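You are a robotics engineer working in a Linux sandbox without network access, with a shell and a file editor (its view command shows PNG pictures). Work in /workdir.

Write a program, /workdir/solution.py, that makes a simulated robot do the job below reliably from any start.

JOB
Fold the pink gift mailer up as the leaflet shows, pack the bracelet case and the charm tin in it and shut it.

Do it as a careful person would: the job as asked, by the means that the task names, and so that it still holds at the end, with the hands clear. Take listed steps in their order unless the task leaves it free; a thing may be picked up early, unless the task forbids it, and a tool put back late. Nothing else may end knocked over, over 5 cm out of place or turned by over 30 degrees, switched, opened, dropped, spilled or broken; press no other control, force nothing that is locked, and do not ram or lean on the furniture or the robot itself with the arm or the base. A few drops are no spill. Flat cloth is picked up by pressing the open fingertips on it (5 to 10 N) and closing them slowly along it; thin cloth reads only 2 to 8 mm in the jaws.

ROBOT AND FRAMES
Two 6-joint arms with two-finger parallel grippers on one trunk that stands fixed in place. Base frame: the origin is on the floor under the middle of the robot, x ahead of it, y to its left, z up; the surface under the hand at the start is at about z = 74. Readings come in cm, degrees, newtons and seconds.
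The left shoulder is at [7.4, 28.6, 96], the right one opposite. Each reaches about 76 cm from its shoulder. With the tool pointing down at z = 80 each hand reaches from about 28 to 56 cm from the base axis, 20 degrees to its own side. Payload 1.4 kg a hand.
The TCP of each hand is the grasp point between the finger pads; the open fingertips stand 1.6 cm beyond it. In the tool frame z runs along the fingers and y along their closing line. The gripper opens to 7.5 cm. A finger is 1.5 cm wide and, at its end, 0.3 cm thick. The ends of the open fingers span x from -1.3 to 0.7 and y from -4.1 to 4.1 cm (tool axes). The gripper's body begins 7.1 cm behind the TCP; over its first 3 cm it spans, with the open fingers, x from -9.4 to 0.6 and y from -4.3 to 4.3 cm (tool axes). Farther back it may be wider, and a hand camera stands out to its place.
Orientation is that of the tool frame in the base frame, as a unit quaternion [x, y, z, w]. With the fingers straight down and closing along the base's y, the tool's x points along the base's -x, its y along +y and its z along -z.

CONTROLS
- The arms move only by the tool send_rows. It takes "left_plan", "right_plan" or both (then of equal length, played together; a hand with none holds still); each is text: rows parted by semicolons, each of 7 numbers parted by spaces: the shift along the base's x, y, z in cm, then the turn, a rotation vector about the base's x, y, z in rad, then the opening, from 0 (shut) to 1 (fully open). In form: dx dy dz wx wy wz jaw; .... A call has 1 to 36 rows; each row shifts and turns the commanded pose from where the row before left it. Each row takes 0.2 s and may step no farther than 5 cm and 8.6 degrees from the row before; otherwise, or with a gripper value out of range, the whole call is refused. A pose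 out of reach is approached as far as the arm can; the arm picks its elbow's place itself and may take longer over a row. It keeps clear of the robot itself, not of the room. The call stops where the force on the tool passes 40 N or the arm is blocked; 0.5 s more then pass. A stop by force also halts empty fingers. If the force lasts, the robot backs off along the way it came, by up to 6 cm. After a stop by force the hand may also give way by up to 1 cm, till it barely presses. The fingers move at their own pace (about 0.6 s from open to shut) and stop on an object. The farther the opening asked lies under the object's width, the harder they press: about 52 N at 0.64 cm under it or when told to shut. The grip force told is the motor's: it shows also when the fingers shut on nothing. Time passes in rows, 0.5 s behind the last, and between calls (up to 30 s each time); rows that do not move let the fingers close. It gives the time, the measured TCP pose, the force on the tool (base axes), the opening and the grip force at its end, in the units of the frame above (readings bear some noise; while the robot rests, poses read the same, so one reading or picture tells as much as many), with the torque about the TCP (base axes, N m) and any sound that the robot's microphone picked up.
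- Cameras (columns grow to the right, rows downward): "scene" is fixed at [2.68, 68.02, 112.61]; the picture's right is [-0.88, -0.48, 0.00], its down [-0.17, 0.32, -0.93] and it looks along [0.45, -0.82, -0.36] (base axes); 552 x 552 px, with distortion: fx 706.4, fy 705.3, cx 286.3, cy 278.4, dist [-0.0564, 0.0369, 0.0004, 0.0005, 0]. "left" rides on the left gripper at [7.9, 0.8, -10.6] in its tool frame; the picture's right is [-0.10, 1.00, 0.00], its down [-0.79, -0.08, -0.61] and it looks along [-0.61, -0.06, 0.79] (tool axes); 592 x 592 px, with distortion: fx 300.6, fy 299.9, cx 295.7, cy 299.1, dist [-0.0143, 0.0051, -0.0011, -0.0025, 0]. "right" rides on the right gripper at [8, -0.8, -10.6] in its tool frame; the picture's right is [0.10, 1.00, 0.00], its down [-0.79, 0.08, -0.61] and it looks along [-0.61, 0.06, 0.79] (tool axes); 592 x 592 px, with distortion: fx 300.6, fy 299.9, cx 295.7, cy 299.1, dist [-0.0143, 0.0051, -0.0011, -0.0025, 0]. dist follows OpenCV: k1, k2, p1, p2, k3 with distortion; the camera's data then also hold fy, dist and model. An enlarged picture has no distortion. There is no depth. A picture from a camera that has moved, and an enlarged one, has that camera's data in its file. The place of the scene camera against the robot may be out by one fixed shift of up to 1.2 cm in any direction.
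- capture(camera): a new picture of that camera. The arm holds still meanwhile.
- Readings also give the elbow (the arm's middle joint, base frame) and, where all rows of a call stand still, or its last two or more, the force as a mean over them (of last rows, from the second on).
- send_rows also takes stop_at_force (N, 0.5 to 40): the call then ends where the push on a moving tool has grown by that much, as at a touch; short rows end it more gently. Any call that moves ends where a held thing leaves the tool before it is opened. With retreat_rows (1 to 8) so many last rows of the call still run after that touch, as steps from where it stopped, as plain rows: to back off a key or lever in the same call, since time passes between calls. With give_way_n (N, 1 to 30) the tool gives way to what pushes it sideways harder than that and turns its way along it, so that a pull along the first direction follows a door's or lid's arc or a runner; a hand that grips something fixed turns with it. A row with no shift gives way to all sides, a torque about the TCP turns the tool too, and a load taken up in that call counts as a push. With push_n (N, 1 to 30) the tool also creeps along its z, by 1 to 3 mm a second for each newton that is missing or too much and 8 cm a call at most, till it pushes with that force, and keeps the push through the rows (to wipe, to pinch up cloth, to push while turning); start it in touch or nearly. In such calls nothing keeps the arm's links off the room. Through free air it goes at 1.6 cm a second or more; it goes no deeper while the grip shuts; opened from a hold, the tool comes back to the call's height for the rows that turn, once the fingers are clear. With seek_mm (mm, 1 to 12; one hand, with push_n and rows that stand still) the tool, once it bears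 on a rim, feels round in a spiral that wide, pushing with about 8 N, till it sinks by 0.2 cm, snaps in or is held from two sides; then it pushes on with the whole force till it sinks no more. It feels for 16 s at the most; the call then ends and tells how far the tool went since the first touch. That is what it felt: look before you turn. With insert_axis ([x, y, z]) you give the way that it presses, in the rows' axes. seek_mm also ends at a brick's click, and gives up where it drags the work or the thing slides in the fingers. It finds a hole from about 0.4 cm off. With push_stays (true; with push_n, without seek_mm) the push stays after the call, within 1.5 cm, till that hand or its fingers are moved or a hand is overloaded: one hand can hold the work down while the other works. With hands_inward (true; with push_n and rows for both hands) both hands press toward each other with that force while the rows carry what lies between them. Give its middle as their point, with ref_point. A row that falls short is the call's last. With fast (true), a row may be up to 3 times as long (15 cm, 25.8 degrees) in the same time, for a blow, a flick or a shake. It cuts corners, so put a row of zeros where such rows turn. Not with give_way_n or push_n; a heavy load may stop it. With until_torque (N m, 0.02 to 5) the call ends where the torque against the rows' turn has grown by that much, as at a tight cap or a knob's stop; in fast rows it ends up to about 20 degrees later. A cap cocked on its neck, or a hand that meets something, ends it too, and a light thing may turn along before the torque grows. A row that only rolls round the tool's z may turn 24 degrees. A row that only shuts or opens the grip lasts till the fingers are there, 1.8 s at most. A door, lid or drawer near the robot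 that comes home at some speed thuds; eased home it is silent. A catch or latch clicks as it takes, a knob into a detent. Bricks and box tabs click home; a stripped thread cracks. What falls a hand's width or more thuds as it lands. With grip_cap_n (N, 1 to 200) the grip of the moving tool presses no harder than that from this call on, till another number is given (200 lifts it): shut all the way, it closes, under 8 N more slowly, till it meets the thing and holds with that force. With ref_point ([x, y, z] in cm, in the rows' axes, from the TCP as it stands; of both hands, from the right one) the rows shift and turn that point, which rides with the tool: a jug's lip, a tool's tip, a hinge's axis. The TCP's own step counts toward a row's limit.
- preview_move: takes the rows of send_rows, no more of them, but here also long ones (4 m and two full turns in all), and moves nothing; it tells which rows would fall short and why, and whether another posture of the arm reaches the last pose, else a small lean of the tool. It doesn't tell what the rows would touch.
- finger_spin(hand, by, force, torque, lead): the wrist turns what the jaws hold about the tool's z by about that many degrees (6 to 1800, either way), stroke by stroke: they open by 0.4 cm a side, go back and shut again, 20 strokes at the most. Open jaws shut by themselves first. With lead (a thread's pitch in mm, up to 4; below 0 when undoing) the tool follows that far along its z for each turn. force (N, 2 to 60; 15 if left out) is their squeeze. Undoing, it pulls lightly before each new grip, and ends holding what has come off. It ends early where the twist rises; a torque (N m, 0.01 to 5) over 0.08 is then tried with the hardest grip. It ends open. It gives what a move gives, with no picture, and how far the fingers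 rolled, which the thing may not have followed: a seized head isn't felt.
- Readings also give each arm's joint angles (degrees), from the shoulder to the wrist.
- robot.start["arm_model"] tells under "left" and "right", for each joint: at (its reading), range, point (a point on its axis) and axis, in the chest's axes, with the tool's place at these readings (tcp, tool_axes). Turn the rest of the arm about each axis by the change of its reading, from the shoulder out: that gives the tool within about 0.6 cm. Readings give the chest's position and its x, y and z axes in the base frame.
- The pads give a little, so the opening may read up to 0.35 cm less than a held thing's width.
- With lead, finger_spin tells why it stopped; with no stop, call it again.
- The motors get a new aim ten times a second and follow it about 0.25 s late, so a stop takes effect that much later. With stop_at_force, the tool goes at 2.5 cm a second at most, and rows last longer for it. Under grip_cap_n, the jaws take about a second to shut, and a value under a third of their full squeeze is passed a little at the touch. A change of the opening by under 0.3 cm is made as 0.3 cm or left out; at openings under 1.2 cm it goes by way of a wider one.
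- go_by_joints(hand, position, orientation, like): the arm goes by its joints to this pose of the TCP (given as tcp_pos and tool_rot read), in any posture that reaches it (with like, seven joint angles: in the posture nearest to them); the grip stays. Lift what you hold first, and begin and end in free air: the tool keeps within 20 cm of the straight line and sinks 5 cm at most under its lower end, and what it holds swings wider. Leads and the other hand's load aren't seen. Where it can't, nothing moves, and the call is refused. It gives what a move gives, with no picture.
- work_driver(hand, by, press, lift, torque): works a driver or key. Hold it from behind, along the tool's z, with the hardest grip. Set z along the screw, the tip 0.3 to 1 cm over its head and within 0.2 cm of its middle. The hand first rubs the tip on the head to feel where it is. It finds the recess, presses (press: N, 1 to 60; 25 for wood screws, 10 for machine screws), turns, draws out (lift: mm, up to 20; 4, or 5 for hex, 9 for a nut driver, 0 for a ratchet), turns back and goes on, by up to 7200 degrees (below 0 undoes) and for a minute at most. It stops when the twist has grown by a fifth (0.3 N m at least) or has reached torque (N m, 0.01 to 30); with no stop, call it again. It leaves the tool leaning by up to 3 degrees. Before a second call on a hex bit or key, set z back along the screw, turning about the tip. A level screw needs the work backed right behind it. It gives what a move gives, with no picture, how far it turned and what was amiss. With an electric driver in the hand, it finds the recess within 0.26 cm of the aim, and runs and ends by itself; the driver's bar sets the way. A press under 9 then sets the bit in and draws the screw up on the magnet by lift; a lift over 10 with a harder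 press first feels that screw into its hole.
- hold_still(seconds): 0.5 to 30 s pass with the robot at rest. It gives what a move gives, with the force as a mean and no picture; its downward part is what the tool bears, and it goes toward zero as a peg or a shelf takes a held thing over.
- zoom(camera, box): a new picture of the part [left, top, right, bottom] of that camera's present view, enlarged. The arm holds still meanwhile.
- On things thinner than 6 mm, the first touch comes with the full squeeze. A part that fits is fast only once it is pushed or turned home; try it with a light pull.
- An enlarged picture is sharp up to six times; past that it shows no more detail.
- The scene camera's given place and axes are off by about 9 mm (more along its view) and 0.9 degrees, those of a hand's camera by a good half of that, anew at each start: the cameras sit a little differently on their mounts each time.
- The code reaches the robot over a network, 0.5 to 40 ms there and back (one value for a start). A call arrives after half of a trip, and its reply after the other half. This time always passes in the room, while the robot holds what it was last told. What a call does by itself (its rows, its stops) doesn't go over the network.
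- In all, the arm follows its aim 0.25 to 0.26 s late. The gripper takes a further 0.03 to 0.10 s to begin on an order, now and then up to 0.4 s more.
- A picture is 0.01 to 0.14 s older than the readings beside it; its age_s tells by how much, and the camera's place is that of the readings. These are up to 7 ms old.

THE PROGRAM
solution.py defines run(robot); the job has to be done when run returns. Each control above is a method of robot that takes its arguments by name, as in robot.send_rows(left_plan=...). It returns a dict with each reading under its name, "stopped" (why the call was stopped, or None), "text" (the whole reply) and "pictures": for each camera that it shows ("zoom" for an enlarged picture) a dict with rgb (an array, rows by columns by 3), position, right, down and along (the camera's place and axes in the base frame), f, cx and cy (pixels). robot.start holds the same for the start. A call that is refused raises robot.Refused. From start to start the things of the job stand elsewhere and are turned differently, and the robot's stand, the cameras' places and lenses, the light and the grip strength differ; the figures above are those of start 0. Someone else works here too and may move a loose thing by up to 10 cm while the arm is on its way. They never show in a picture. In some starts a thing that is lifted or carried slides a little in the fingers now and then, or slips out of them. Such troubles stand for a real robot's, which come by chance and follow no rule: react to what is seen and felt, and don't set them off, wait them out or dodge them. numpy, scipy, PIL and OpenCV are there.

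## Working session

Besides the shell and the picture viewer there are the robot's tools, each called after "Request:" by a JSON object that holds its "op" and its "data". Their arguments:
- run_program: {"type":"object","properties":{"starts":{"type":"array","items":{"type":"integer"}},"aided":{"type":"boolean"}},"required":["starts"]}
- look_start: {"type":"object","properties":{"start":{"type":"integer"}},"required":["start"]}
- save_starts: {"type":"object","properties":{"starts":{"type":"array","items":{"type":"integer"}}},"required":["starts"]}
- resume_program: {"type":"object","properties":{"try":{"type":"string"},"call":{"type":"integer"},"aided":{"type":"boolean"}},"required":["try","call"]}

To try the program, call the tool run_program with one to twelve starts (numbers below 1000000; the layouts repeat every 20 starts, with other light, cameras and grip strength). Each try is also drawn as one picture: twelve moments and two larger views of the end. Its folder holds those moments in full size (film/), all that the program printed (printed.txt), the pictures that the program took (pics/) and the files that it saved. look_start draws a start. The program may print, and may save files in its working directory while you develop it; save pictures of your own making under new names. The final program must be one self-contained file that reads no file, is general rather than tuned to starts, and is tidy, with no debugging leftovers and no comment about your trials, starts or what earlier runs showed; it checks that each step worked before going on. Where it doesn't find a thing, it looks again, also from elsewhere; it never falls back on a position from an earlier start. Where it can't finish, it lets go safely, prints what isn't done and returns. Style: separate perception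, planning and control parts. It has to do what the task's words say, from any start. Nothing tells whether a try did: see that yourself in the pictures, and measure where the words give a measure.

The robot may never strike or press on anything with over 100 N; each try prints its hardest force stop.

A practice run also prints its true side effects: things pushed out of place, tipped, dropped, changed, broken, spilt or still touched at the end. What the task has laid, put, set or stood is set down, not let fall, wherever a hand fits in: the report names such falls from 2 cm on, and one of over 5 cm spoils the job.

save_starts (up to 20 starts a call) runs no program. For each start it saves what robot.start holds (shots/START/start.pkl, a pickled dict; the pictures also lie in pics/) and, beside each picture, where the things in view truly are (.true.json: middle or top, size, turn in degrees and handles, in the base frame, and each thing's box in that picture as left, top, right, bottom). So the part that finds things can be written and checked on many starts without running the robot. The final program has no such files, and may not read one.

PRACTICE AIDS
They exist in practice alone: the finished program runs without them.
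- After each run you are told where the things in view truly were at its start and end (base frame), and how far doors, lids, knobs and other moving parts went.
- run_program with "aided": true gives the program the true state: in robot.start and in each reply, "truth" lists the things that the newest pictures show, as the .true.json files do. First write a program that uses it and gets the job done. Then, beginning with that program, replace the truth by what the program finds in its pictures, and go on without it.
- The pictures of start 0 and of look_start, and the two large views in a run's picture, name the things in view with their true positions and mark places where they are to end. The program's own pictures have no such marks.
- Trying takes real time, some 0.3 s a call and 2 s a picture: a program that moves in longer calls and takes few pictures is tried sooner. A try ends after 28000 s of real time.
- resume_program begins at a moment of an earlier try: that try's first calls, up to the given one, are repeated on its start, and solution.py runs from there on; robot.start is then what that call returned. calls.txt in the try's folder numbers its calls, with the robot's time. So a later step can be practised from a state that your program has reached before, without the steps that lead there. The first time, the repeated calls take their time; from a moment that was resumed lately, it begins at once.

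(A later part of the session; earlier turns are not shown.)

```bash
cd /workdir; cat src/a_head.py src/b_geometry.py src/d_control.py
```

```text
"""Fold a roll-end gift mailer with two arms, pack two things in it and shut it.

Parts: geometry (mailer and arm models), perception (one estimate of the arms'
errors and the mailer's state, fed by pictures), control (moves in true
coordinates) and planning (the folding steps).  Units: cm and degrees.
"""
import re
from functools import cached_property

import cv2
import numpy as np
from scipy.ndimage import map_coordinates
from scipy.spatial.transform import Rotation

HANDS = ("left", "right")
TABLE = 74.0
EX, EY, EZ = np.eye(3)


class Trouble(Exception):
    """A step cannot be carried out or did not work."""


# =============================================================================
# Geometry
# =============================================================================

def vec(*values):
    return np.array(values, float)


def unit(v):
    return v / (np.linalg.norm(v, axis=-1, keepdims=True) + 1e-12)


def turn(axis, degrees):
    """Rotation matrix about a unit axis."""
    return cv2.Rodrigues(np.asarray(axis, float) * np.radians(degrees))[0]


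def turn_vector(rotation):
    """Rotation vector of a matrix, in radians."""
    return Rotation.from_matrix(rotation).as_rotvec()


def sin(degrees):
    return np.sin(np.radians(degrees))


def cos(degrees):
    return np.cos(np.radians(degrees))


def wrap(degrees, period=360.0):
    return (degrees + period / 2) % period - period / 2


def frame(rotation=None, position=(0, 0, 0)):
    out = np.eye(4)
    if rotation is not None:
        out[:3, :3] = rotation
    out[:3, 3] = position
    return out


def small_frame(shift, degrees, about=np.zeros(3)):
    """A shift and a turn (rotation vector in degrees) about a point."""
    rotation = turn(degrees, 1.0)
    return frame(rotation, about + shift - rotation @ about)


def invert(pose):
    return frame(pose[:3, :3].T, -pose[:3, :3].T @ pose[:3, 3])


def carry(pose, points):
    return np.asarray(points, float) @ pose[:3, :3].T + pose[:3, 3]


def square_up(matrix):
    u, _, vt = np.linalg.svd(matrix)
    return u @ vt


# ---- The mailer --------------------------------------------------------------
# Mailer axes: origin in the middle of the floor panel's thickness, x toward the
# far side wall, y toward the front wall, z up.  Outlines are those of the flat blank.

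CARD = 0.3
SIDE_X, END_Y, WALL, EAR_Y = 8.65, 7.65, 5.72, 7.33
ROLL_Y, INNER_Y, INNER_END = 13.35, 14.02, 19.49
LID_Y, FLAP_Y, FLAP_END, WING_X = -13.37, -27.67, -32.45, 8.2


def both_halves(half):
    return half + [(-x, y) for x, y in reversed(half)]


class Panel:
    def __init__(self, parent, pivot, axis, outline, holes=()):
        self.parent = parent
        self.pivot = vec(*pivot, 0)
        self.axis = np.asarray(axis, float)
        points = np.array(outline, np.float32)
        self.outline = points if cv2.contourArea(points, True) > 0 else points[::-1].copy()
        self.holes = [np.array(h, np.float32) for h in holes]


def make_panels():
    slot = [(3.05, 6.73), (3.05, 7.16), (6.65, 7.16), (6.65, 6.73)]
    panels = {
        "floor": Panel(None, (0, 0), EX, both_halves([(SIDE_X, -END_Y), (SIDE_X, END_Y)]),
                       [slot, [(-x, y) for x, y in reversed(slot)]]),
        "front": Panel("floor", (0, END_Y), EX, both_halves([(8.75, END_Y), (8.75, ROLL_Y)])),
        "roll": Panel("front", (0, ROLL_Y), EX, both_halves([(8.45, ROLL_Y), (8.45, INNER_Y)])),
        "inner": Panel("roll", (0, INNER_Y), EX, both_halves(
            [(8.45, INNER_Y), (8.2, INNER_END), (6.55, INNER_END), (6.45, 19.79),
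             (3.15, 19.79), (3.05, INNER_END)])),
        "back": Panel("floor", (0, -END_Y), -EX, both_halves([(SIDE_X, LID_Y), (SIDE_X, -END_Y)])),
        "lid": Panel("back", (0, LID_Y), -EX, both_halves([(WING_X, FLAP_Y), (WING_X, LID_Y)])),
        "flap": Panel("lid", (0, FLAP_Y), -EX, both_halves([(6.57, FLAP_END), (7.68, FLAP_Y)])),
    }
    ear = [(8.97, EAR_Y), (14.2, EAR_Y), (14.2, 11.3), (13.1, 13.25), (8.97, 13.25)]
    wing = [(WING_X, -26.93), (13.1, -24.97), (13.1, -19.25), (12.2, -17.45), (11.2, -15.95),
            (10.2, -14.8), (9.2, -14.12), (WING_X, -13.9)]
    for name, s in (("far", 1), ("near", -1)):
        side = [(SIDE_X, -EAR_Y), (14.38, -EAR_Y), (14.38, EAR_Y), (SIDE_X, EAR_Y)]
        panels[name + " side"] = Panel("floor", (s * SIDE_X, 0), -s * EY, [(s * x, y) for x, y in side])
        for end, e in (("front", 1), ("back", -1)):
            panels[f"{name} {end} ear"] = Panel(name + " side", (0, e * EAR_Y), e * EX,
                                                [(s * x, e * y) for x, y in ear])
        panels[name + " wing"] = Panel("lid", (s * WING_X, 0), -s * EY, [(s * x, y) for x, y in wing])
    return panels


PANELS = make_panels()
HINGES = [name for name in PANELS if name != "floor"]
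SIDES = {1: "far", -1: "near"}


def hinge_chain(name):
    """The hinges between the floor and a panel."""
    return [] if name == "floor" else hinge_chain(PANELS[name].parent) + [name]


def panel_frames(floor, angles):
    """For each panel, the pose that takes flat-blank points to their folded place."""
    frames = {"floor": floor}
    for name in HINGES:
        panel = PANELS[name]
        frames[name] = frames[panel.parent] @ small_frame(0.0, panel.axis * angles[name], panel.pivot)
    return frames


# ---- The arms ----------------------------------------------------------------

JOINTS = [0, 1, 3, 4, 5, 6]
FINGERS_DOWN = np.diag([-1.0, 1.0, -1.0])
TIP = vec(0.15, 0, 1.6)


class Arm:
    """Kinematics of one arm as its motors read it."""

    def __init__(self, model, chest):
        self.rest = np.array(model["at"], float)[JOINTS]
        self.limits = np.array(model["range"], float)[JOINTS]
        self.points = np.array(model["point"], float)[JOINTS] + chest
        self.axes = unit(np.array(model["axis"], float)[JOINTS])
        self.tool = frame(square_up(np.array(model["tool_axes"]).T), np.array(model["tcp"]) + chest)

    def chain(self, joints):
        """The tool's pose, and a point on and the direction of each joint's axis."""
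        pose, points, axes = np.eye(4), [], []
        for point, axis, change in zip(self.points, self.axes, joints - self.rest):
            points.append(carry(pose, point))
            axes.append(pose[:3, :3] @ axis)
            pose = pose @ small_frame(0.0, axis * change, point)
        return pose @ self.tool, np.array(points), np.array(axes)

    def solve(self, goal, seed, margin=1.5):
        """Joint angles for a tool pose, and by how much they miss it."""
        joints = np.array(seed, float)
        for _ in range(40):
            pose, points, axes = self.chain(joints)
            miss = np.r_[goal[:3, 3] - pose[:3, 3], 15 * turn_vector(goal[:3, :3] @ pose[:3, :3].T)]
            if np.linalg.norm(miss) < 0.01:
                break
            jacobian = np.vstack([np.cross(axes, pose[:3, 3] - points).T, 15 * axes.T])
            step = np.degrees(jacobian.T @ np.linalg.solve(jacobian @ jacobian.T + 0.5 * np.eye(6), miss))
            step *= min(1.0, 25 / np.abs(step).max())
            moved = np.clip(joints + step, self.limits[:, 0] + margin, self.limits[:, 1] - margin)
            if np.abs(moved - joints).max() < 0.002:
                break
            joints = moved
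        return joints, np.linalg.norm(miss)

    def gravity(self, joints):
        """Rough torque of the links' weight on each joint, N m."""
        pose, points, axes = self.chain(joints)
        centres = [(points[1] + points[2]) / 2, (points[2] + points[3]) / 2, points[4],
                   0.7 * points[5] + 0.3 * pose[:3, 3]]
        torque = np.zeros(6)
        for centre, mass, last in zip(centres, (1.5, 1.0, 0.7, 0.9), (2, 3, 4, 6)):
            torque[:last] += (np.cross(centre - points[:last], -0.0981 * mass * EZ) * axes[:last]).sum(1)
        return torque


# =============================================================================
# Control
# =============================================================================

JAW = 7.5
SERVO_GIVE = 1 / vec(5.2, 5.2, 5.2, 0.35, 0.35, 0.35)    # degrees per N m


class Station:
    """A place on a hand's way: the true pose, the opening, and the force exerted at the tool point ref."""

    def __init__(self, pose, jaw=None, push=(0, 0, 0), ref=TIP):
        self.pose, self.jaw, self.push, self.ref = pose, jaw, np.asarray(push, float), np.asarray(ref, float)

    @property
    def point(self):
        return carry(self.pose, self.ref)

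    def shifted(self, shift):
        return Station(frame(None, shift) @ self.pose, self.jaw, self.push, self.ref)

    def toward(self, other, share):
        rotation = turn(np.degrees(turn_vector(other.pose[:3, :3] @ self.pose[:3, :3].T)), share) @ self.pose[:3, :3]
        ref = (1 - share) * self.ref + share * other.ref
        point = (1 - share) * self.point + share * other.point
        return Station(frame(rotation, point - rotation @ ref), (1 - share) * self.jaw + share * other.jaw,
                       (1 - share) * self.push + share * other.push, ref)


class Control:
    """Moves the hands to true poses, by way of the estimate of the arms' errors."""

    def __init__(self, robot):
        self.robot = robot
        self.reading = robot.start
        chest = np.array(robot.start["chest position"], float)
        self.arms = {h: Arm(robot.start["arm_model"][h], chest) for h in HANDS}
        self.estimate = Estimate(self.arms)
        self.sent, self.aimed, self.station = {}, {}, {}
        self.clicks = 0
        for hand in HANDS:
            self.rebase(hand, min(JAW, round(self.opening(hand), 1)))

    # ---- readings

    def read_pose(self, hand):
        return frame(Rotation.from_quat(self.reading[hand + "_tool_rot"]).as_matrix(),
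                     self.reading[hand + "_tcp_pos"])

    def joints(self, hand):
        return np.array(self.reading[hand + "_joint angles"], float)[JOINTS]

    def opening(self, hand):
        return self.reading[hand + "_grip_width"]

    def force(self, hand):
        return np.array(self.reading.get(hand + "_mean force", self.reading[hand + "_force"]), float)

    def pose(self, hand):
        """Where the tool truly is."""
        return self.estimate.correction(hand, self.joints(hand)) @ self.read_pose(hand)

    def count_clicks(self):
        self.clicks += " ".join(re.findall(r"heard:.*", self.reading["text"])).count("click")

    def picture(self, hand, box=None):
        if box is None:
            data = self.robot.capture(camera=hand)["pictures"][hand]
        else:
            data = self.robot.zoom(camera=hand, box=list(box))["pictures"]["zoom"]
        return Picture(data, hand, self.joints(hand), self.read_pose(hand), self.opening(hand))

    # ---- from stations to rows

    def rebase(self, hand, jaw):
        """Takes the place where the hand stands as the place where it is told to be."""
        self.sent[hand], self.aimed[hand] = self.read_pose(hand), self.joints(hand)
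        self.station[hand] = Station(self.pose(hand), jaw)

    def joints_for(self, hand, station, seed):
        """The joint aims that bring the tool to a station with its force, and the miss."""
        arm = self.arms[hand]
        for _ in range(3):
            offsets, shoulder = self.estimate.arm_errors(hand, seed)
            goal = invert(shoulder) @ station.pose
            true, _ = arm.solve(goal, seed + offsets, margin=-8)
            seed, change = true - offsets, np.abs(true - offsets - seed).max()
            if change < 4:
                break
        pose, points, axes = arm.chain(true)
        torque = np.cross(axes, carry(pose, station.ref) - points) @ station.push / 100
        joints = seed + torque * (SERVO_GIVE + self.estimate.sag(hand))
        allowed = np.clip(joints, arm.limits[:, 0] + 1.5, arm.limits[:, 1] - 1.5)
        reached = arm.chain(true + allowed - joints)[0]
        miss = np.r_[goal[:3, 3] - reached[:3, 3], 15 * turn_vector(goal[:3, :3] @ reached[:3, :3].T)]
        return allowed, np.linalg.norm(miss)

    def reaches(self, hand, station):
        """Whether the arm gets to a station with its hand and wrist clear of the trunk."""
        joints, miss = self.joints_for(hand, station, self.arms[hand].rest)
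        pose, points, _ = self.arms[hand].chain(joints)
        return miss < 0.1 and pose[0, 3] > 19 and points[3:, 0].min() > 21.5

    def rows(self, hand, stations, step, exact=True):
        """Stations and joint aims, row by row, along straight lines."""
        out, last, joints = [], self.station[hand], self.aimed[hand]
        for station in stations:
            station = Station(station.pose, last.jaw if station.jaw is None else station.jaw, station.push, station.ref)
            way = np.linalg.norm(carry(last.pose, station.ref) - station.point)
            angle = np.degrees(np.linalg.norm(turn_vector(station.pose[:3, :3] @ last.pose[:3, :3].T)))
            push = np.linalg.norm(station.push - last.push)
            count = int(np.ceil(max(way / step, angle / min(7.0, 2 + 3 * step), push / 8, 1e-6)))
            for k in range(1, count + 1):
                between = last.toward(station, k / count)
                joints, miss = self.joints_for(hand, between, joints)
                if exact and miss > (0.4 if k == count else 1.2):
                    raise Trouble(f"the {hand} hand cannot reach along its path")
                out.append((between, joints))
            last = station
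        return out

    def send(self, rows, **options):
        """Sends rows, each a station and joint aims for one or both hands; returns why they were cut short."""
        plans = {hand: [] for hand in rows[0]}
        for row in rows:
            for hand, (station, joints) in row.items():
                pose, last = self.arms[hand].chain(joints)[0], self.sent[hand]
                numbers = [*(pose[:3, 3] - last[:3, 3]), *turn_vector(pose[:3, :3] @ last[:3, :3].T),
                           np.clip(station.jaw / JAW, 0, 1)]
                plans[hand].append(" ".join(f"{v:.5f}" for v in numbers))
                self.station[hand], self.aimed[hand], self.sent[hand] = station, joints, pose
        self.reading = self.robot.send_rows(**{hand + "_plan": "; ".join(plan) for hand, plan in plans.items()},
                                            **options)
        self.count_clicks()
        return self.reading["stopped"] or next((k for k in self.reading if "out of reach" in k), None)

    def split(self, rows):
        """The same rows, with more put between those that lie too far apart."""
        out, last = [], dict(self.aimed)
        for row in rows:
            count = 1
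            for hand, (_, joints) in row.items():
                step = invert(self.arms[hand].chain(last[hand])[0]) @ self.arms[hand].chain(joints)[0]
                count = max(count, np.linalg.norm(step[:3, 3]) / 4.4, np.degrees(np.linalg.norm(turn_vector(step[:3, :3]))) / 7.6)
            for share in np.linspace(0, 1, int(np.ceil(count)) + 1)[1:]:
                out.append({hand: (station, last[hand] + share * (joints - last[hand]))
                            for hand, (station, joints) in row.items()})
            last.update({hand: joints for hand, (_, joints) in row.items()})
        return out

    def play(self, paths, **options):
        """Plays paths for one or both hands, and goes on where card only slipped from between the fingers."""
        length = max(len(path) for path in paths.values())
        rows = self.split([{hand: path[min(k, len(path) - 1)] for hand, path in paths.items()} for k in range(length)])
        slips = 0
        while rows:
            fault = self.send(rows[:36], **options)
            if not fault:
                rows = rows[36:]
                continue
            still = {hand: (self.station[hand], self.aimed[hand]) for hand in HANDS}
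            for hand in HANDS:
                self.rebase(hand, self.station[hand].jaw)
            slips += 1
            if "left the tool" not in fault or slips > 6:
                raise Trouble(f"a move was cut short: {fault}")
            stopped_in = re.search(r"row (\d+)", fault)
            done = min(int(stopped_in.group(1)) if stopped_in else 36, len(rows), 36) - 1
            rows = self.split([{**still, **row} for row in rows[done:]])

    def move(self, hand, *stations, step=3.0, rest=0, exact=True, **options):
        path = self.rows(hand, stations, step, exact)
        self.play({hand: path + path[-1:] * rest}, **options)

    def settle(self, hand, station, tries=3, within=0.15):
        """Shifts the aim till the tool has caught up with a station that it trails."""
        shift = np.zeros(3)
        for _ in range(tries):
            miss = station.point - carry(self.pose(hand), station.ref)
            if np.linalg.norm(miss) < within:
                break
            shift += np.clip(0.8 * miss, -1, 1)
            self.move(hand, station.shifted(shift), step=1.0)

    def move_both(self, step=3.0, **stations):
        """Moves both hands so that they pass their stations together."""
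        for pair in zip(*stations.values()):
            self.play({hand: self.rows(hand, [station], step) for hand, station in zip(stations, pair)})

    def swing(self, **stations):
        """Takes hands through free air by their joints."""
        paths = {}
        for hand, station in stations.items():
            start = self.aimed[hand]
            goal, miss = self.joints_for(hand, station, self.arms[hand].rest)
            if miss > 0.3:
                raise Trouble(f"the {hand} hand cannot reach its place")
            station = Station(station.pose, self.station[hand].jaw if station.jaw is None else station.jaw, ref=station.ref)
            count = int(np.ceil(max((np.abs(goal - start) / (3, 3, 4, 5, 5, 5)).max(), 1)))
            paths[hand] = [(station, start + (goal - start) * k / count) for k in range(1, count + 1)]
        self.play(paths)

    def grip(self, hand, jaw, rows=5, **options):
        now = self.station[hand]
        self.play({hand: [(Station(now.pose, jaw, now.push, now.ref), self.aimed[hand])] * rows}, **options)

    def wait(self, seconds):
        self.reading = self.robot.hold_still(seconds=seconds)
        self.count_clicks()

    def bear_down(self, hand, station, start=0.5):
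        """Sets the tool down by feel and presses with a station's push; returns how far that lifts the aim."""
        bare, wanted = Station(station.pose, station.jaw, ref=station.ref), -station.push[2]
        for lift in np.arange(start, -2.0, -0.3):
            self.move(hand, bare.shifted(lift * EZ), step=1.0)
            if self.force(hand)[2] > 9:
                break
        else:
            raise Trouble(f"the {hand} hand finds nothing to press on")
        tips = [carry(self.arms[hand].chain(self.joints_for(hand, s, self.aimed[hand])[0])[0], s.ref) for s in (bare, station)]
        give = (tips[0][2] - tips[1][2]) / wanted
        lift += give * (0.7 * self.force(hand)[2] + 0.3 * wanted)
        for _ in range(6):
            self.move(hand, station.shifted(lift * EZ), step=1.0, rest=1)
            excess = self.force(hand)[2] - wanted
            if abs(excess) < 2.5:
                break
            lift += np.clip(0.6 * give * excess, -0.5, 0.5)
        return lift

    def press_along(self, hand, stations, lift, chunk=3, **options):
        """Follows stations that press down, keeping their push by feel; returns the last lift of the aim."""
        for first in range(0, len(stations), chunk):
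            part = stations[first:first + chunk]
            self.move(hand, *[station.shifted(lift * EZ) for station in part], step=0.8, **options)
            lift += np.clip((self.force(hand)[2] + part[-1].push[2]) / 35, -0.3, 0.4)
        return lift
```

```bash
cd /workdir; cat src/e_planning.py
```

```text
# =============================================================================
# Planning
# =============================================================================

OWN = {"left": 1, "right": -1}
OTHER = {"left": "right", "right": "left"}
SETTING_TIME = 8.0
SIGHT = vec(1.7, 0, 16.7)       # the tool point in the middle of the camera's clear view


def tool_pose(point, heading, lean=0.0, toward=0.0, ref=TIP):
    """The tool with its point ref at a place, turned by heading and leaning toward a bearing."""
    rotation = turn(vec(-sin(toward), cos(toward), 0), lean) @ turn(EZ, heading) @ FINGERS_DOWN
    return frame(rotation, np.asarray(point, float) - rotation @ ref)


def fingertip(side, gap):
    """The tool point at the end of one finger."""
    return TIP + (0, side * (gap / 2 + 0.12), 0)


def on_table(point, heading, lean=0.0, toward=0.0, jaw=None, push=(0, 0, 0), ref=TIP):
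    """A station in the base's axes, with its height from the table."""
    return Station(tool_pose(np.add(point, (0, 0, TABLE)), heading, lean, toward, ref), jaw, push, ref)


def touches(station, points, margin=0.3):
    """Whether the hand at a station would meet any of these points."""
    x, y, z = carry(invert(station.pose), points).T
    depth, beside = TIP[2] - z + margin, np.abs(y) - station.jaw / 2
    fingers = ((depth > 0) & (x > -0.6 - 1.02 * depth - margin) & (x < 0.8 + margin)
               & (beside > -margin) & (beside < 0.35 + 0.35 * depth + margin) & (depth < 9))
    body = (depth >= 9) & (depth < 26) & (x > -9.7) & (x < np.where(depth > 10.6, 11.3, 1)) & (np.abs(y) < 4.8)
    return (fingers | body).any()


class Crease:
    """The place where a panel that lies on the table is worked: on its hinge, facing out by a bearing."""

    def __init__(self, x, y, bearing, width):
        self.origin, self.bearing, self.width = vec(x, y, 0), bearing, width
        self.out = vec(cos(bearing), sin(bearing), 0)

    def point(self, out, up):
        return self.origin + out * self.out + up * EZ


class Mover:
    """Ways of the hands about the mailer, and looks at it."""

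    def __init__(self, robot):
        self.control = Control(robot)
        self.estimate = self.control.estimate
        self.parked = {}
        self.mount_known = set()
        self.sightings = {}
        self.room = None

    @property
    def pose(self):
        return self.estimate.mean[Estimate.POSE].copy()

    def angle(self, hinge):
        return self.estimate.angles[hinge]

    def at(self, point, heading, lean=0.0, toward=0.0, jaw=None, push=(0, 0, 0), ref=TIP, mailer=None):
        """A station in the mailer's axes, with its height from the table."""
        x, y, yaw = self.pose if mailer is None else mailer
        base = frame(turn(EZ, yaw), (x, y, TABLE))
        return Station(base @ tool_pose(point, heading, lean, toward, ref), jaw, base[:3, :3] @ vec(*push), ref)

    def folded(self, panel, **angles):
        """A panel's pose in the mailer's axes, with some hinges at other angles."""
        return panel_frames(frame(None, EZ * CARD / 2), {**self.estimate.angles, **angles})[panel]

    def travel_height(self):
        """A height at which the fingertips clear the mailer as it stands."""
        frames = self.estimate.frames()
        return 3.0 + max(carry(frames[name], np.c_[panel.outline, np.zeros(len(panel.outline))])[:, 2].max()
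                         for name, panel in PANELS.items())

    def raised(self, hand, station, height):
        """A station lifted to a height, and leant toward the shoulder if it is out of reach there."""
        point = vec(*station.point[:2], max(height, station.point[2]))
        axis = unit(np.cross(EZ, self.control.arms[hand].points[0] - point))
        for lean in (0, 8, 16, 24):
            rotation = turn(axis, lean) @ station.pose[:3, :3]
            leant = Station(frame(rotation, point - rotation @ station.ref), station.jaw, ref=station.ref)
            if self.control.reaches(hand, leant):
                break
        return leant

    def rise(self, hand, height=None):
        now, height = self.control.station[hand], height or self.travel_height()
        if now.point[2] < height - 0.5:
            self.control.move(hand, self.raised(hand, now, height), exact=False)

    def come_over(self, hand, station, height=None):
        height = height or self.travel_height()
        self.rise(hand, height)
        self.control.swing(**{hand: self.raised(hand, station, height)})

    def park(self, *hands):
        """Takes hands out to their own sides."""
        away = [hand for hand in hands if self.control.station[hand] is not self.parked.get(hand)]
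        for hand in away:
            self.rise(hand, self.travel_height() + 3)
        if away:
            self.control.swing(**{hand: on_table((29, OWN[hand] * 38, 18), -OWN[hand] * 20) for hand in away})
        self.parked.update({hand: self.control.station[hand] for hand in away})

    def hold_down(self, hand, x, y, heading, lean, toward, force=20):
        def press(height, push=0):
            return self.at((x, y, height), heading, lean, toward, 0, (0, 0, -push))

        self.come_over(hand, press(2))
        self.control.move(hand, press(1.2))
        self.control.bear_down(hand, press(CARD, force))

    def let_go(self, hand, jaw=4):
        self.control.grip(hand, jaw, rows=3)
        self.rise(hand)

    # ---- looking

    def picture_from(self, hand, station):
        self.control.swing(**{hand: station})
        if hand not in self.mount_known and self.estimate.see_fingertips(self.control.picture(hand, (170, 190, 430, 450))):
            self.mount_known.add(hand)
        return self.control.picture(hand)

    def look(self, hand, y, changed=None, side=1, alone=True):
        """Looks down on the mailer at y from two sides and brings the estimate up to date."""
        s = OWN[hand]
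        if alone:
            self.rise(hand)
            self.park(OTHER[hand])
        for back in (0, 9):
            views = [self.at((0, y, 3 + back / 2), -s * 90, 14 + back, s * 90, JAW, ref=SIGHT),
                     self.at((2.5 * side - 1.5, y, 3 + back / 2), -s * 15, 10 + back, s * 150, JAW, ref=SIGHT)]
            views = [self.raised(hand, view, 0) for view in views]
            self.rise(hand)
            pictures = [self.picture_from(hand, view) for view in views]
            self.estimate.loosen(1.0, 3.0)
            for hinge in HINGES:
                self.estimate.slacken(hinge, 1.5 if self.angle(hinge) > 3 else 0.2)
            if self.estimate.track(pictures, changed or {}):
                return pictures
        raise Trouble("the mailer is not where it was seen")

    def pictures_of_table(self):
        pictures = []
        for hand in HANDS:
            self.park(*HANDS)
            s = OWN[hand]
            pictures += [self.picture_from(hand, on_table((x, s * y, 18), s * heading, jaw=JAW))
                         for x, y, heading in ((40, 10, -20), (28, 6, -35), (38, 24, -90), (36, 52, -75))]
        self.park(*HANDS)
        return sorted(pictures, key=lambda picture: -(picture.contrast.colour > 0).sum())

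    def note_things(self, pictures, things):
        """Keeps the best sighting of each thing; returns the things that were seen."""
        seen = []
        for thing in things:
            fit, place, yaw = max((thing.find(*view) for view in self.estimate.views(pictures)), key=lambda f: f[0])
            if fit > 0.78:
                self.sightings[thing] = (place, yaw)
                seen.append(thing)
        return seen

    def survey(self):
        """Finds the blank, the free part of the table and the things to pack."""
        pictures = self.pictures_of_table()
        if not self.estimate.fit_pose(pictures):
            raise Trouble("the flat mailer is not to be seen")
        self.room = Room(self.estimate.views(pictures), self.pose)
        self.note_things(pictures, THINGS)

    def calibrate(self):
        """Learns each arm's errors from close pictures of the blank, in postures like those of the work."""
        x = min(38, self.room.depth(-25, 25) - 13)
        self.estimate.loosen(1.0, 3.0)
        for hand in ("right", "left"):
            self.park(OTHER[hand])
            s = OWN[hand]
            for dx, y, z, heading, lean, toward in ((3, 16, 8, 0, 40, 90), (6, 12, 6, 10, 10, 170), (0, 2, 8, -95, 25, 90),
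                                                    (7, 8, 6, -80, 5, 150), (-8, 8, 6, -85, 0, 0), (0, 8, 8, -60, 15, -90)):
                station = on_table((x + dx, s * y + self.pose[1] - 5, z), s * heading, lean, s * toward, JAW)
                if self.control.reaches(hand, station):
                    self.estimate.fit_pose([self.picture_from(hand, station)])


class Folder(Mover):
    """The folds."""

    def lift_edge(self, hand, crease, heading):
        """Bends a flat panel up: one fingertip pins its parent while the other pad carries its edge."""
        control, width, span = self.control, crease.width, JAW - 0.85
        inner = -np.sign(vec(-sin(heading), cos(heading), 0) @ crease.out)

        def pinch(roll, gap, press, jaw, height=0.0):
            return self.at(crease.point(width - span, CARD + height), heading, roll, crease.bearing + 180,
                           jaw, (0, 0, -press), fingertip(inner, gap))

        def squeeze(roll, jaw, lift):
            above = roll + 4 * (control.opening(hand) < JAW - 0.5)
            path = [(above, control.station[hand].jaw)] * 2 + [(above, JAW)] * 2 + [(roll, JAW)] * 2 + [(roll, jaw)] * 4
            return control.press_along(hand, [pinch(r, span - 0.2, 28, opening) for r, opening in path], lift, chunk=10)

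        def edge(angle):
            return vec(held - width * (1 - cos(angle)) + 0.15 * sin(angle), width * sin(angle) - 0.15 * cos(angle) - 0.15)

        self.come_over(hand, pinch(2, JAW, 0, JAW))
        control.move(hand, pinch(2, JAW, 0, JAW, 1.4), grip_cap_n=13)
        lift = control.bear_down(hand, pinch(2, JAW, 28, JAW), 0.8)
        for roll in np.arange(2, -4.5, -1.2):
            lift = squeeze(roll, span - 1.1, lift)
            if control.opening(hand) > span - 0.8:
                break
        roll -= 1.8
        lift = squeeze(roll, width - 1, lift)
        gap = held = control.opening(hand)
        offset, slant = edge(0) @ vec(sin(2.6), cos(2.6)), roll + 2.6
        for angle in range(4, 33, 4):
            if control.opening(hand) < max(gap, width) - 0.6:
                break
            gap = np.sqrt(edge(angle) @ edge(angle) - offset ** 2)
            roll = slant + np.degrees(np.arctan2(*edge(angle)[::-1]) - np.arctan2(offset, gap))
            lift = control.press_along(hand, [pinch(roll, gap, 28, width - 1)], lift)
        else:
            control.wait(SETTING_TIME)
        control.move(hand, pinch(roll, JAW, 8, JAW, lift / 2), pinch(min(roll, 12), JAW, 5, JAW),
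                     pinch(np.clip(roll, 0, 10), JAW, 0, JAW, 3), step=0.8)

    def fold_over(self, hand, crease, heading, lean, toward, start, end):
        """Carries a lifted panel over, well past upright, and lets the crease set."""
        control, width = self.control, crease.width

        def finger(out, up, push=(0, 0)):
            return self.at(crease.point(out, up), heading, lean, toward, 0, push[0] * crease.out + push[1] * EZ)

        def on_edge(angle):
            return finger(width * cos(angle) + 0.45, max(width * sin(angle) - 1.0, 0.5), (angle / 20 - 5, 2))

        def on_face(angle, force=0):
            radius = width - np.interp(angle, (100, 150), (0.9, 1.5))
            return finger(radius * cos(angle), CARD / 2 + radius * sin(angle), (-force * sin(angle), force * cos(angle)))

        self.come_over(hand, finger(width + 1.5, 3))
        control.move(hand, finger(width + 1.5, 2), grip_cap_n=200)
        control.move(hand, finger(width + 1.2, 0.6), finger(width * cos(start) + 0.5, 0.6),
                     *[on_edge(a) for a in np.arange(start, 60, 10)], step=0.6)
        control.move(hand, *[on_face(a, 3) for a in [*range(70, end, 10), end]], step=1.5)
        control.settle(hand, on_face(end, 3))
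        control.wait(SETTING_TIME)
        control.move(hand, *[on_face(a) for a in range(end - 10, int(0.6 * end) - 10, -10)], finger(3.5, width - 0.9), step=1.5)

    def grip_side(self, hand, side, y):
        """Takes a standing side wall by its top edge and keeps it nearly upright."""
        def grip(angle, jaw):
            station = self.at((side * (SIDE_X + 3.0 / np.tan(np.radians(angle))), y, 3.2), -OWN[hand] * 90, 35,
                              OWN[hand] * 90, jaw)
            tilt = small_frame(0.0, self.estimate.floor[:3, 1] * side * 4, station.point)
            return Station(tilt @ station.pose, jaw)

        angle = self.estimate.angles[SIDES[side] + " side"]
        self.come_over(hand, grip(angle, 4))
        self.control.move(hand, grip(angle, 4), step=2, grip_cap_n=30)
        self.control.move(hand, grip(86, 0), rest=5)

    def sweep_ear(self, hand, side, end, start, stop):
        """Sweeps an ear in, well past square, and lets the crease set."""
        control = self.control
        hinge = vec(side * (SIDE_X + 0.15), end * EAR_Y, 2.5)

        def finger(angle, force=0.0, clear=0.7):
            along, normal = vec(-side * sin(angle), end * cos(angle), 0), vec(side * cos(angle), end * sin(angle), 0)
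            radius = np.interp(angle, (90, 140), (4.8, 3.9))
            return self.at(hinge + radius * along + clear * normal, -end * 90, 38, end * 90, 0, -force * normal)

        self.come_over(hand, finger(start, clear=2.6))
        control.move(hand, finger(start, clear=2.6))
        control.move(hand, *[finger(a, a / 70) for a in [*np.arange(start, stop, 15), stop]], step=1.0)
        control.settle(hand, finger(stop, stop / 70))
        control.wait(SETTING_TIME)
        control.move(hand, *[finger(a) for a in (120, 100, 80, 60)], step=1.5)

    def astride_front(self, z, jaw, push=0):
        """The left hand's fingers on either side of the front wall."""
        return self.at((0, 7.3, z), 0, jaw=jaw, push=(0, 0, -push))

    def roll_front(self):
        """Stands the front wall up and rolls its inner wall down over the ears; ends with both between the left fingers."""
        control = self.control

        def side_grip(x, z, jaw, push=0):
            return self.at((-x, -1.8, z), 90, 30, -90, jaw, (0, 0, -push))

        def finger(y, z, gap=0.0, which=-1):
            return self.at((0, y, z), 0, 48, 90, gap, ref=fingertip(which, gap))

        def on_inner(roll, inner, radius, lean):
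            """One fingertip presses the inner wall while the other backs the front wall.

            Close to the top it bends the upper crease, farther out the lower one.
            """
            panel = self.folded("inner", front=90, roll=roll, inner=inner)
            point = carry(panel, (0, INNER_Y + radius, -0.3))
            gap = np.clip((7.95 - point[1]) / cos(lean) + 0.6, 3 if roll + inner < 140 else 0, JAW)
            return self.at(point, 0, lean, 90, gap, 18 / (radius + 0.6) * panel[:3, 2], fingertip(-1, gap))

        flat = self.angle("front") < 25
        self.come_over("left", finger(21.5, 9))
        self.come_over("right", side_grip(9.3, 8, 4))
        control.move("right", side_grip(9.3, 1.6, 4), step=2, grip_cap_n=40)
        control.move("right", side_grip(SIDE_X, 1.3, 0), rest=5)
        control.move("right", side_grip(SIDE_X, 1.3, 0, 18))
        if flat:
            control.move("left", finger(21.5, 2), grip_cap_n=60)
            control.move("left", finger(20.5, 0.5), finger(18.8, 0.5), finger(18.0, 1.6), step=0.6)
            control.move("left", finger(15.5, 4.6), finger(12, 7), finger(9, 7.6, 3), step=0.8)
            for stage in ((10, 25, 1.6, 48), (30, 30, 1.7, 48), (50, 30, 1.9, 44)):
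                control.move("left", on_inner(*stage), step=0.5)
        else:
            control.move("left", finger(20, 9, JAW, 1), finger(16, 2.4, JAW, 1), grip_cap_n=60)
            control.move("left", finger(8.2, 2.6, JAW, 1), step=0.8)
        for stage in ((70, 30, 2.1, 38), (88, 30, 2.4, 32), (92, 38, 3.3, 26), (88, 55, 3.8, 16), (80, 80, 3.7, 7), (75, 95, 3.7, 3)):
            control.move("left", on_inner(*stage), step=0.5)
        control.move("left", self.astride_front(2.3, 1.4), rest=3, grip_cap_n=12)
        control.move("left", self.astride_front(1.8, 0.2), rest=6, step=0.6, grip_cap_n=20)
        control.move("right", side_grip(SIDE_X, 1.3, 3), rest=3)
        control.move("right", side_grip(SIDE_X, 9, 3))

    def press_tabs(self):
        """Presses on the rolled wall's top and works the inner wall to and fro till its tabs click."""
        control, clicks = self.control, self.control.clicks

        def on_top(z, push=0):
            return self.at((-5.5, 7.9, z), -45, 45, -105, 0, (0, -0.2 * push, -push))

        control.swing(right=on_top(11).shifted(-6 * EY))
        control.move("right", on_top(8))
        control.move("right", on_top(6.5), step=0.5)
        control.move("left", self.astride_front(1.8, 0.2), grip_cap_n=8)
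        for push in range(8, 45, 4):
            control.move("right", on_top(6.2, push), step=0.5, rest=1)
            if np.linalg.norm(control.force("right")) > 32 or control.clicks > clicks:
                break
        for jaw, cap in ((1.5, 60), (0.2, 7), (1.5, 60), (0.2, 15), (1.3, 60), (0.2, 7), (1.7, 60)):
            if control.clicks == clicks:
                control.move("left", self.astride_front(1.8, jaw), rest=6, grip_cap_n=cap)
        control.move("right", on_top(6.5), on_top(9), on_top(11).shifted(-8 * EY))

    def pinch_front(self):
        """The left hand holds the tray down by its front wall."""
        self.come_over("left", self.astride_front(8, 4))
        self.control.move("left", self.astride_front(3.8, 4), step=2, grip_cap_n=30)
        self.control.grip("left", 0)
        self.control.move("left", self.astride_front(3.8, 0, 5))

    def lid_point(self, panel, y, back, lid, flap=0.0, out=0.0):
        """A point on the middle line of a panel behind the floor, so far off its outer face (mailer axes)."""
        return carry(self.folded(panel, back=back, lid=lid, flap=flap), (0, y, -out))

    def lift_lid(self):
        """Lifts the lid by its flap till it stays off the table."""
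        control, flap = self.control, self.estimate.angles["flap"]

        def grip(back, jaw, depth=2.3):
            lid = min(back / 2, 8)
            return self.at(self.lid_point("flap", FLAP_END + depth, back, lid, flap), 0, 90 - flap - back - lid, -90, jaw)

        self.come_over("right", grip(0, 3, -2))
        control.move("right", grip(0, 3, -2), grip(0, 3), step=1.5, grip_cap_n=30)
        control.grip("right", 0)
        control.move("right", *[grip(back, 0) for back in range(6, 37, 6)], step=1.5)
        control.wait(4)
        control.move("right", *[grip(back, 0) for back in (30, 24, 18)], step=1.5)
        control.grip("right", 3, rows=3)
        control.move("right", grip(18, 3, -3))

    def behind_lid(self, back, lid, radius, lean=48):
        """The right fingertips on the lid's outer face, so far from its hinge."""
        return self.at(self.lid_point("lid", LID_Y - radius, back, lid, out=0.45), 0, lean, -90, 0)

    def raise_back(self):
        """Takes the lid from below and pushes the back wall upright."""
        control, angles, lean = self.control, self.estimate.angles, 48
        along, under = vec(0, sin(lean), -cos(lean)), vec(0, -cos(lean), -sin(lean))

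        def finger(point):
            return self.at(np.maximum(point, (0, -99, 0.7)), 0, lean, -90, 0)

        def under_end(rise):
            end = self.lid_point("lid", FLAP_Y, angles["back"] + 0.6 * rise, angles["lid"] + 0.4 * rise)
            return end + 2 * along + 0.65 * under

        start = under_end(0) + (0, -0.5, -0.7)
        self.come_over("right", finger(start - 7 * EY))
        control.move("right", finger(start - 7 * EY + EZ), finger(start - 4 * EY), finger(start), step=2)
        rises = np.arange(0, 76 - angles["back"] - angles["lid"], 6)
        control.move("right", *[finger(under_end(rise)) for rise in rises], step=1.5)
        for point in ((0, -14, 14), (0, -11.4, 10), (0, -10, 5), (0, -8.2, 5)):
            control.move("right", finger(point), step=1.5)
        control.settle("right", finger((0, -8.2, 5)), tries=1)

    def close_lid(self):
        """With the back wall up: brings the lid over, tucks its flap in behind the front wall and presses it shut."""
        control = self.control

        def on_lid(angle, radius, lean=48, gap=0.0, force=None):
            force = 22 / radius if force is None else force
            return self.at(self.lid_point("lid", LID_Y - radius, 90, angle, out=0.2), 0, lean, -90, gap,
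                           force * vec(0, cos(angle), -sin(angle)), fingertip(1, gap))

        def astride(angle, force):
            """One finger presses the lid while the other backs the back wall."""
            return on_lid(angle, np.interp(angle, (60, 75, 90), (6.5, 7.0, 7.3)), np.interp(angle, (60, 90), (38, 12)), JAW, force)

        def backstop(z, lean, gap):
            return self.at((0, 7.7, z), 0, lean, 90, gap, ref=fingertip(1, gap))

        def tip(y, z, push=0):
            return self.at((0, y, z), 0, 55, 90, 0, (0, -push, 0))

        def on_flap(angle):
            return tip(*self.lid_point("flap", FLAP_Y - 3.8, 90, 58, angle, out=0.35)[1:], max(angle - 65, 0) / 14)

        control.move("right", self.behind_lid(78, 0, 0.0), self.behind_lid(80, 3, 6), on_lid(5, 7.5), on_lid(15, 7.5), step=1)
        control.move("left", backstop(3.8, 0, 1.2), rest=2)
        control.move("left", backstop(4.2, 0, 3), backstop(5.2, 15, 3), backstop(5.3, 55, 3), backstop(5.3, 55, 1.8), step=1)
        control.move("right", *[on_lid(angle, 7.5) for angle in (25, 35, 42, 52)], step=0.8)
        control.move("right", on_lid(54, 7.3, 24), on_lid(54, 7, 24, JAW), step=0.8, rest=3)
        control.move("right", on_lid(60, 6.5, 38, JAW), step=0.8)
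        control.settle("right", on_lid(60, 6.5, 38, JAW))
        control.move("left", tip(12.5, 6.5), tip(14, 11), tip(12, 14.5), on_flap(35), step=2)
        control.move("left", *[on_flap(angle) for angle in (50, 60, 70, 80, 90, 100, 112)], step=0.8)
        control.move_both(step=0.8, left=[tip(5.5, 8.4, 3), tip(5.7, 7.3, 3), tip(6.3, 7.2, 3)],
                          right=[astride(angle, 5) for angle in (66, 72, 77)])
        control.move("left", tip(12, 8.5), step=1.5)
        for angle in (80, 84):
            control.move("right", astride(angle, 8), step=0.6)
        control.wait(4)
        control.move("right", astride(80, 0), step=0.6)
        control.move("right", astride(80, 0).shifted((0, -1.5, 0)), astride(80, 0).shifted((0, -5, 8)), step=1.5)
```

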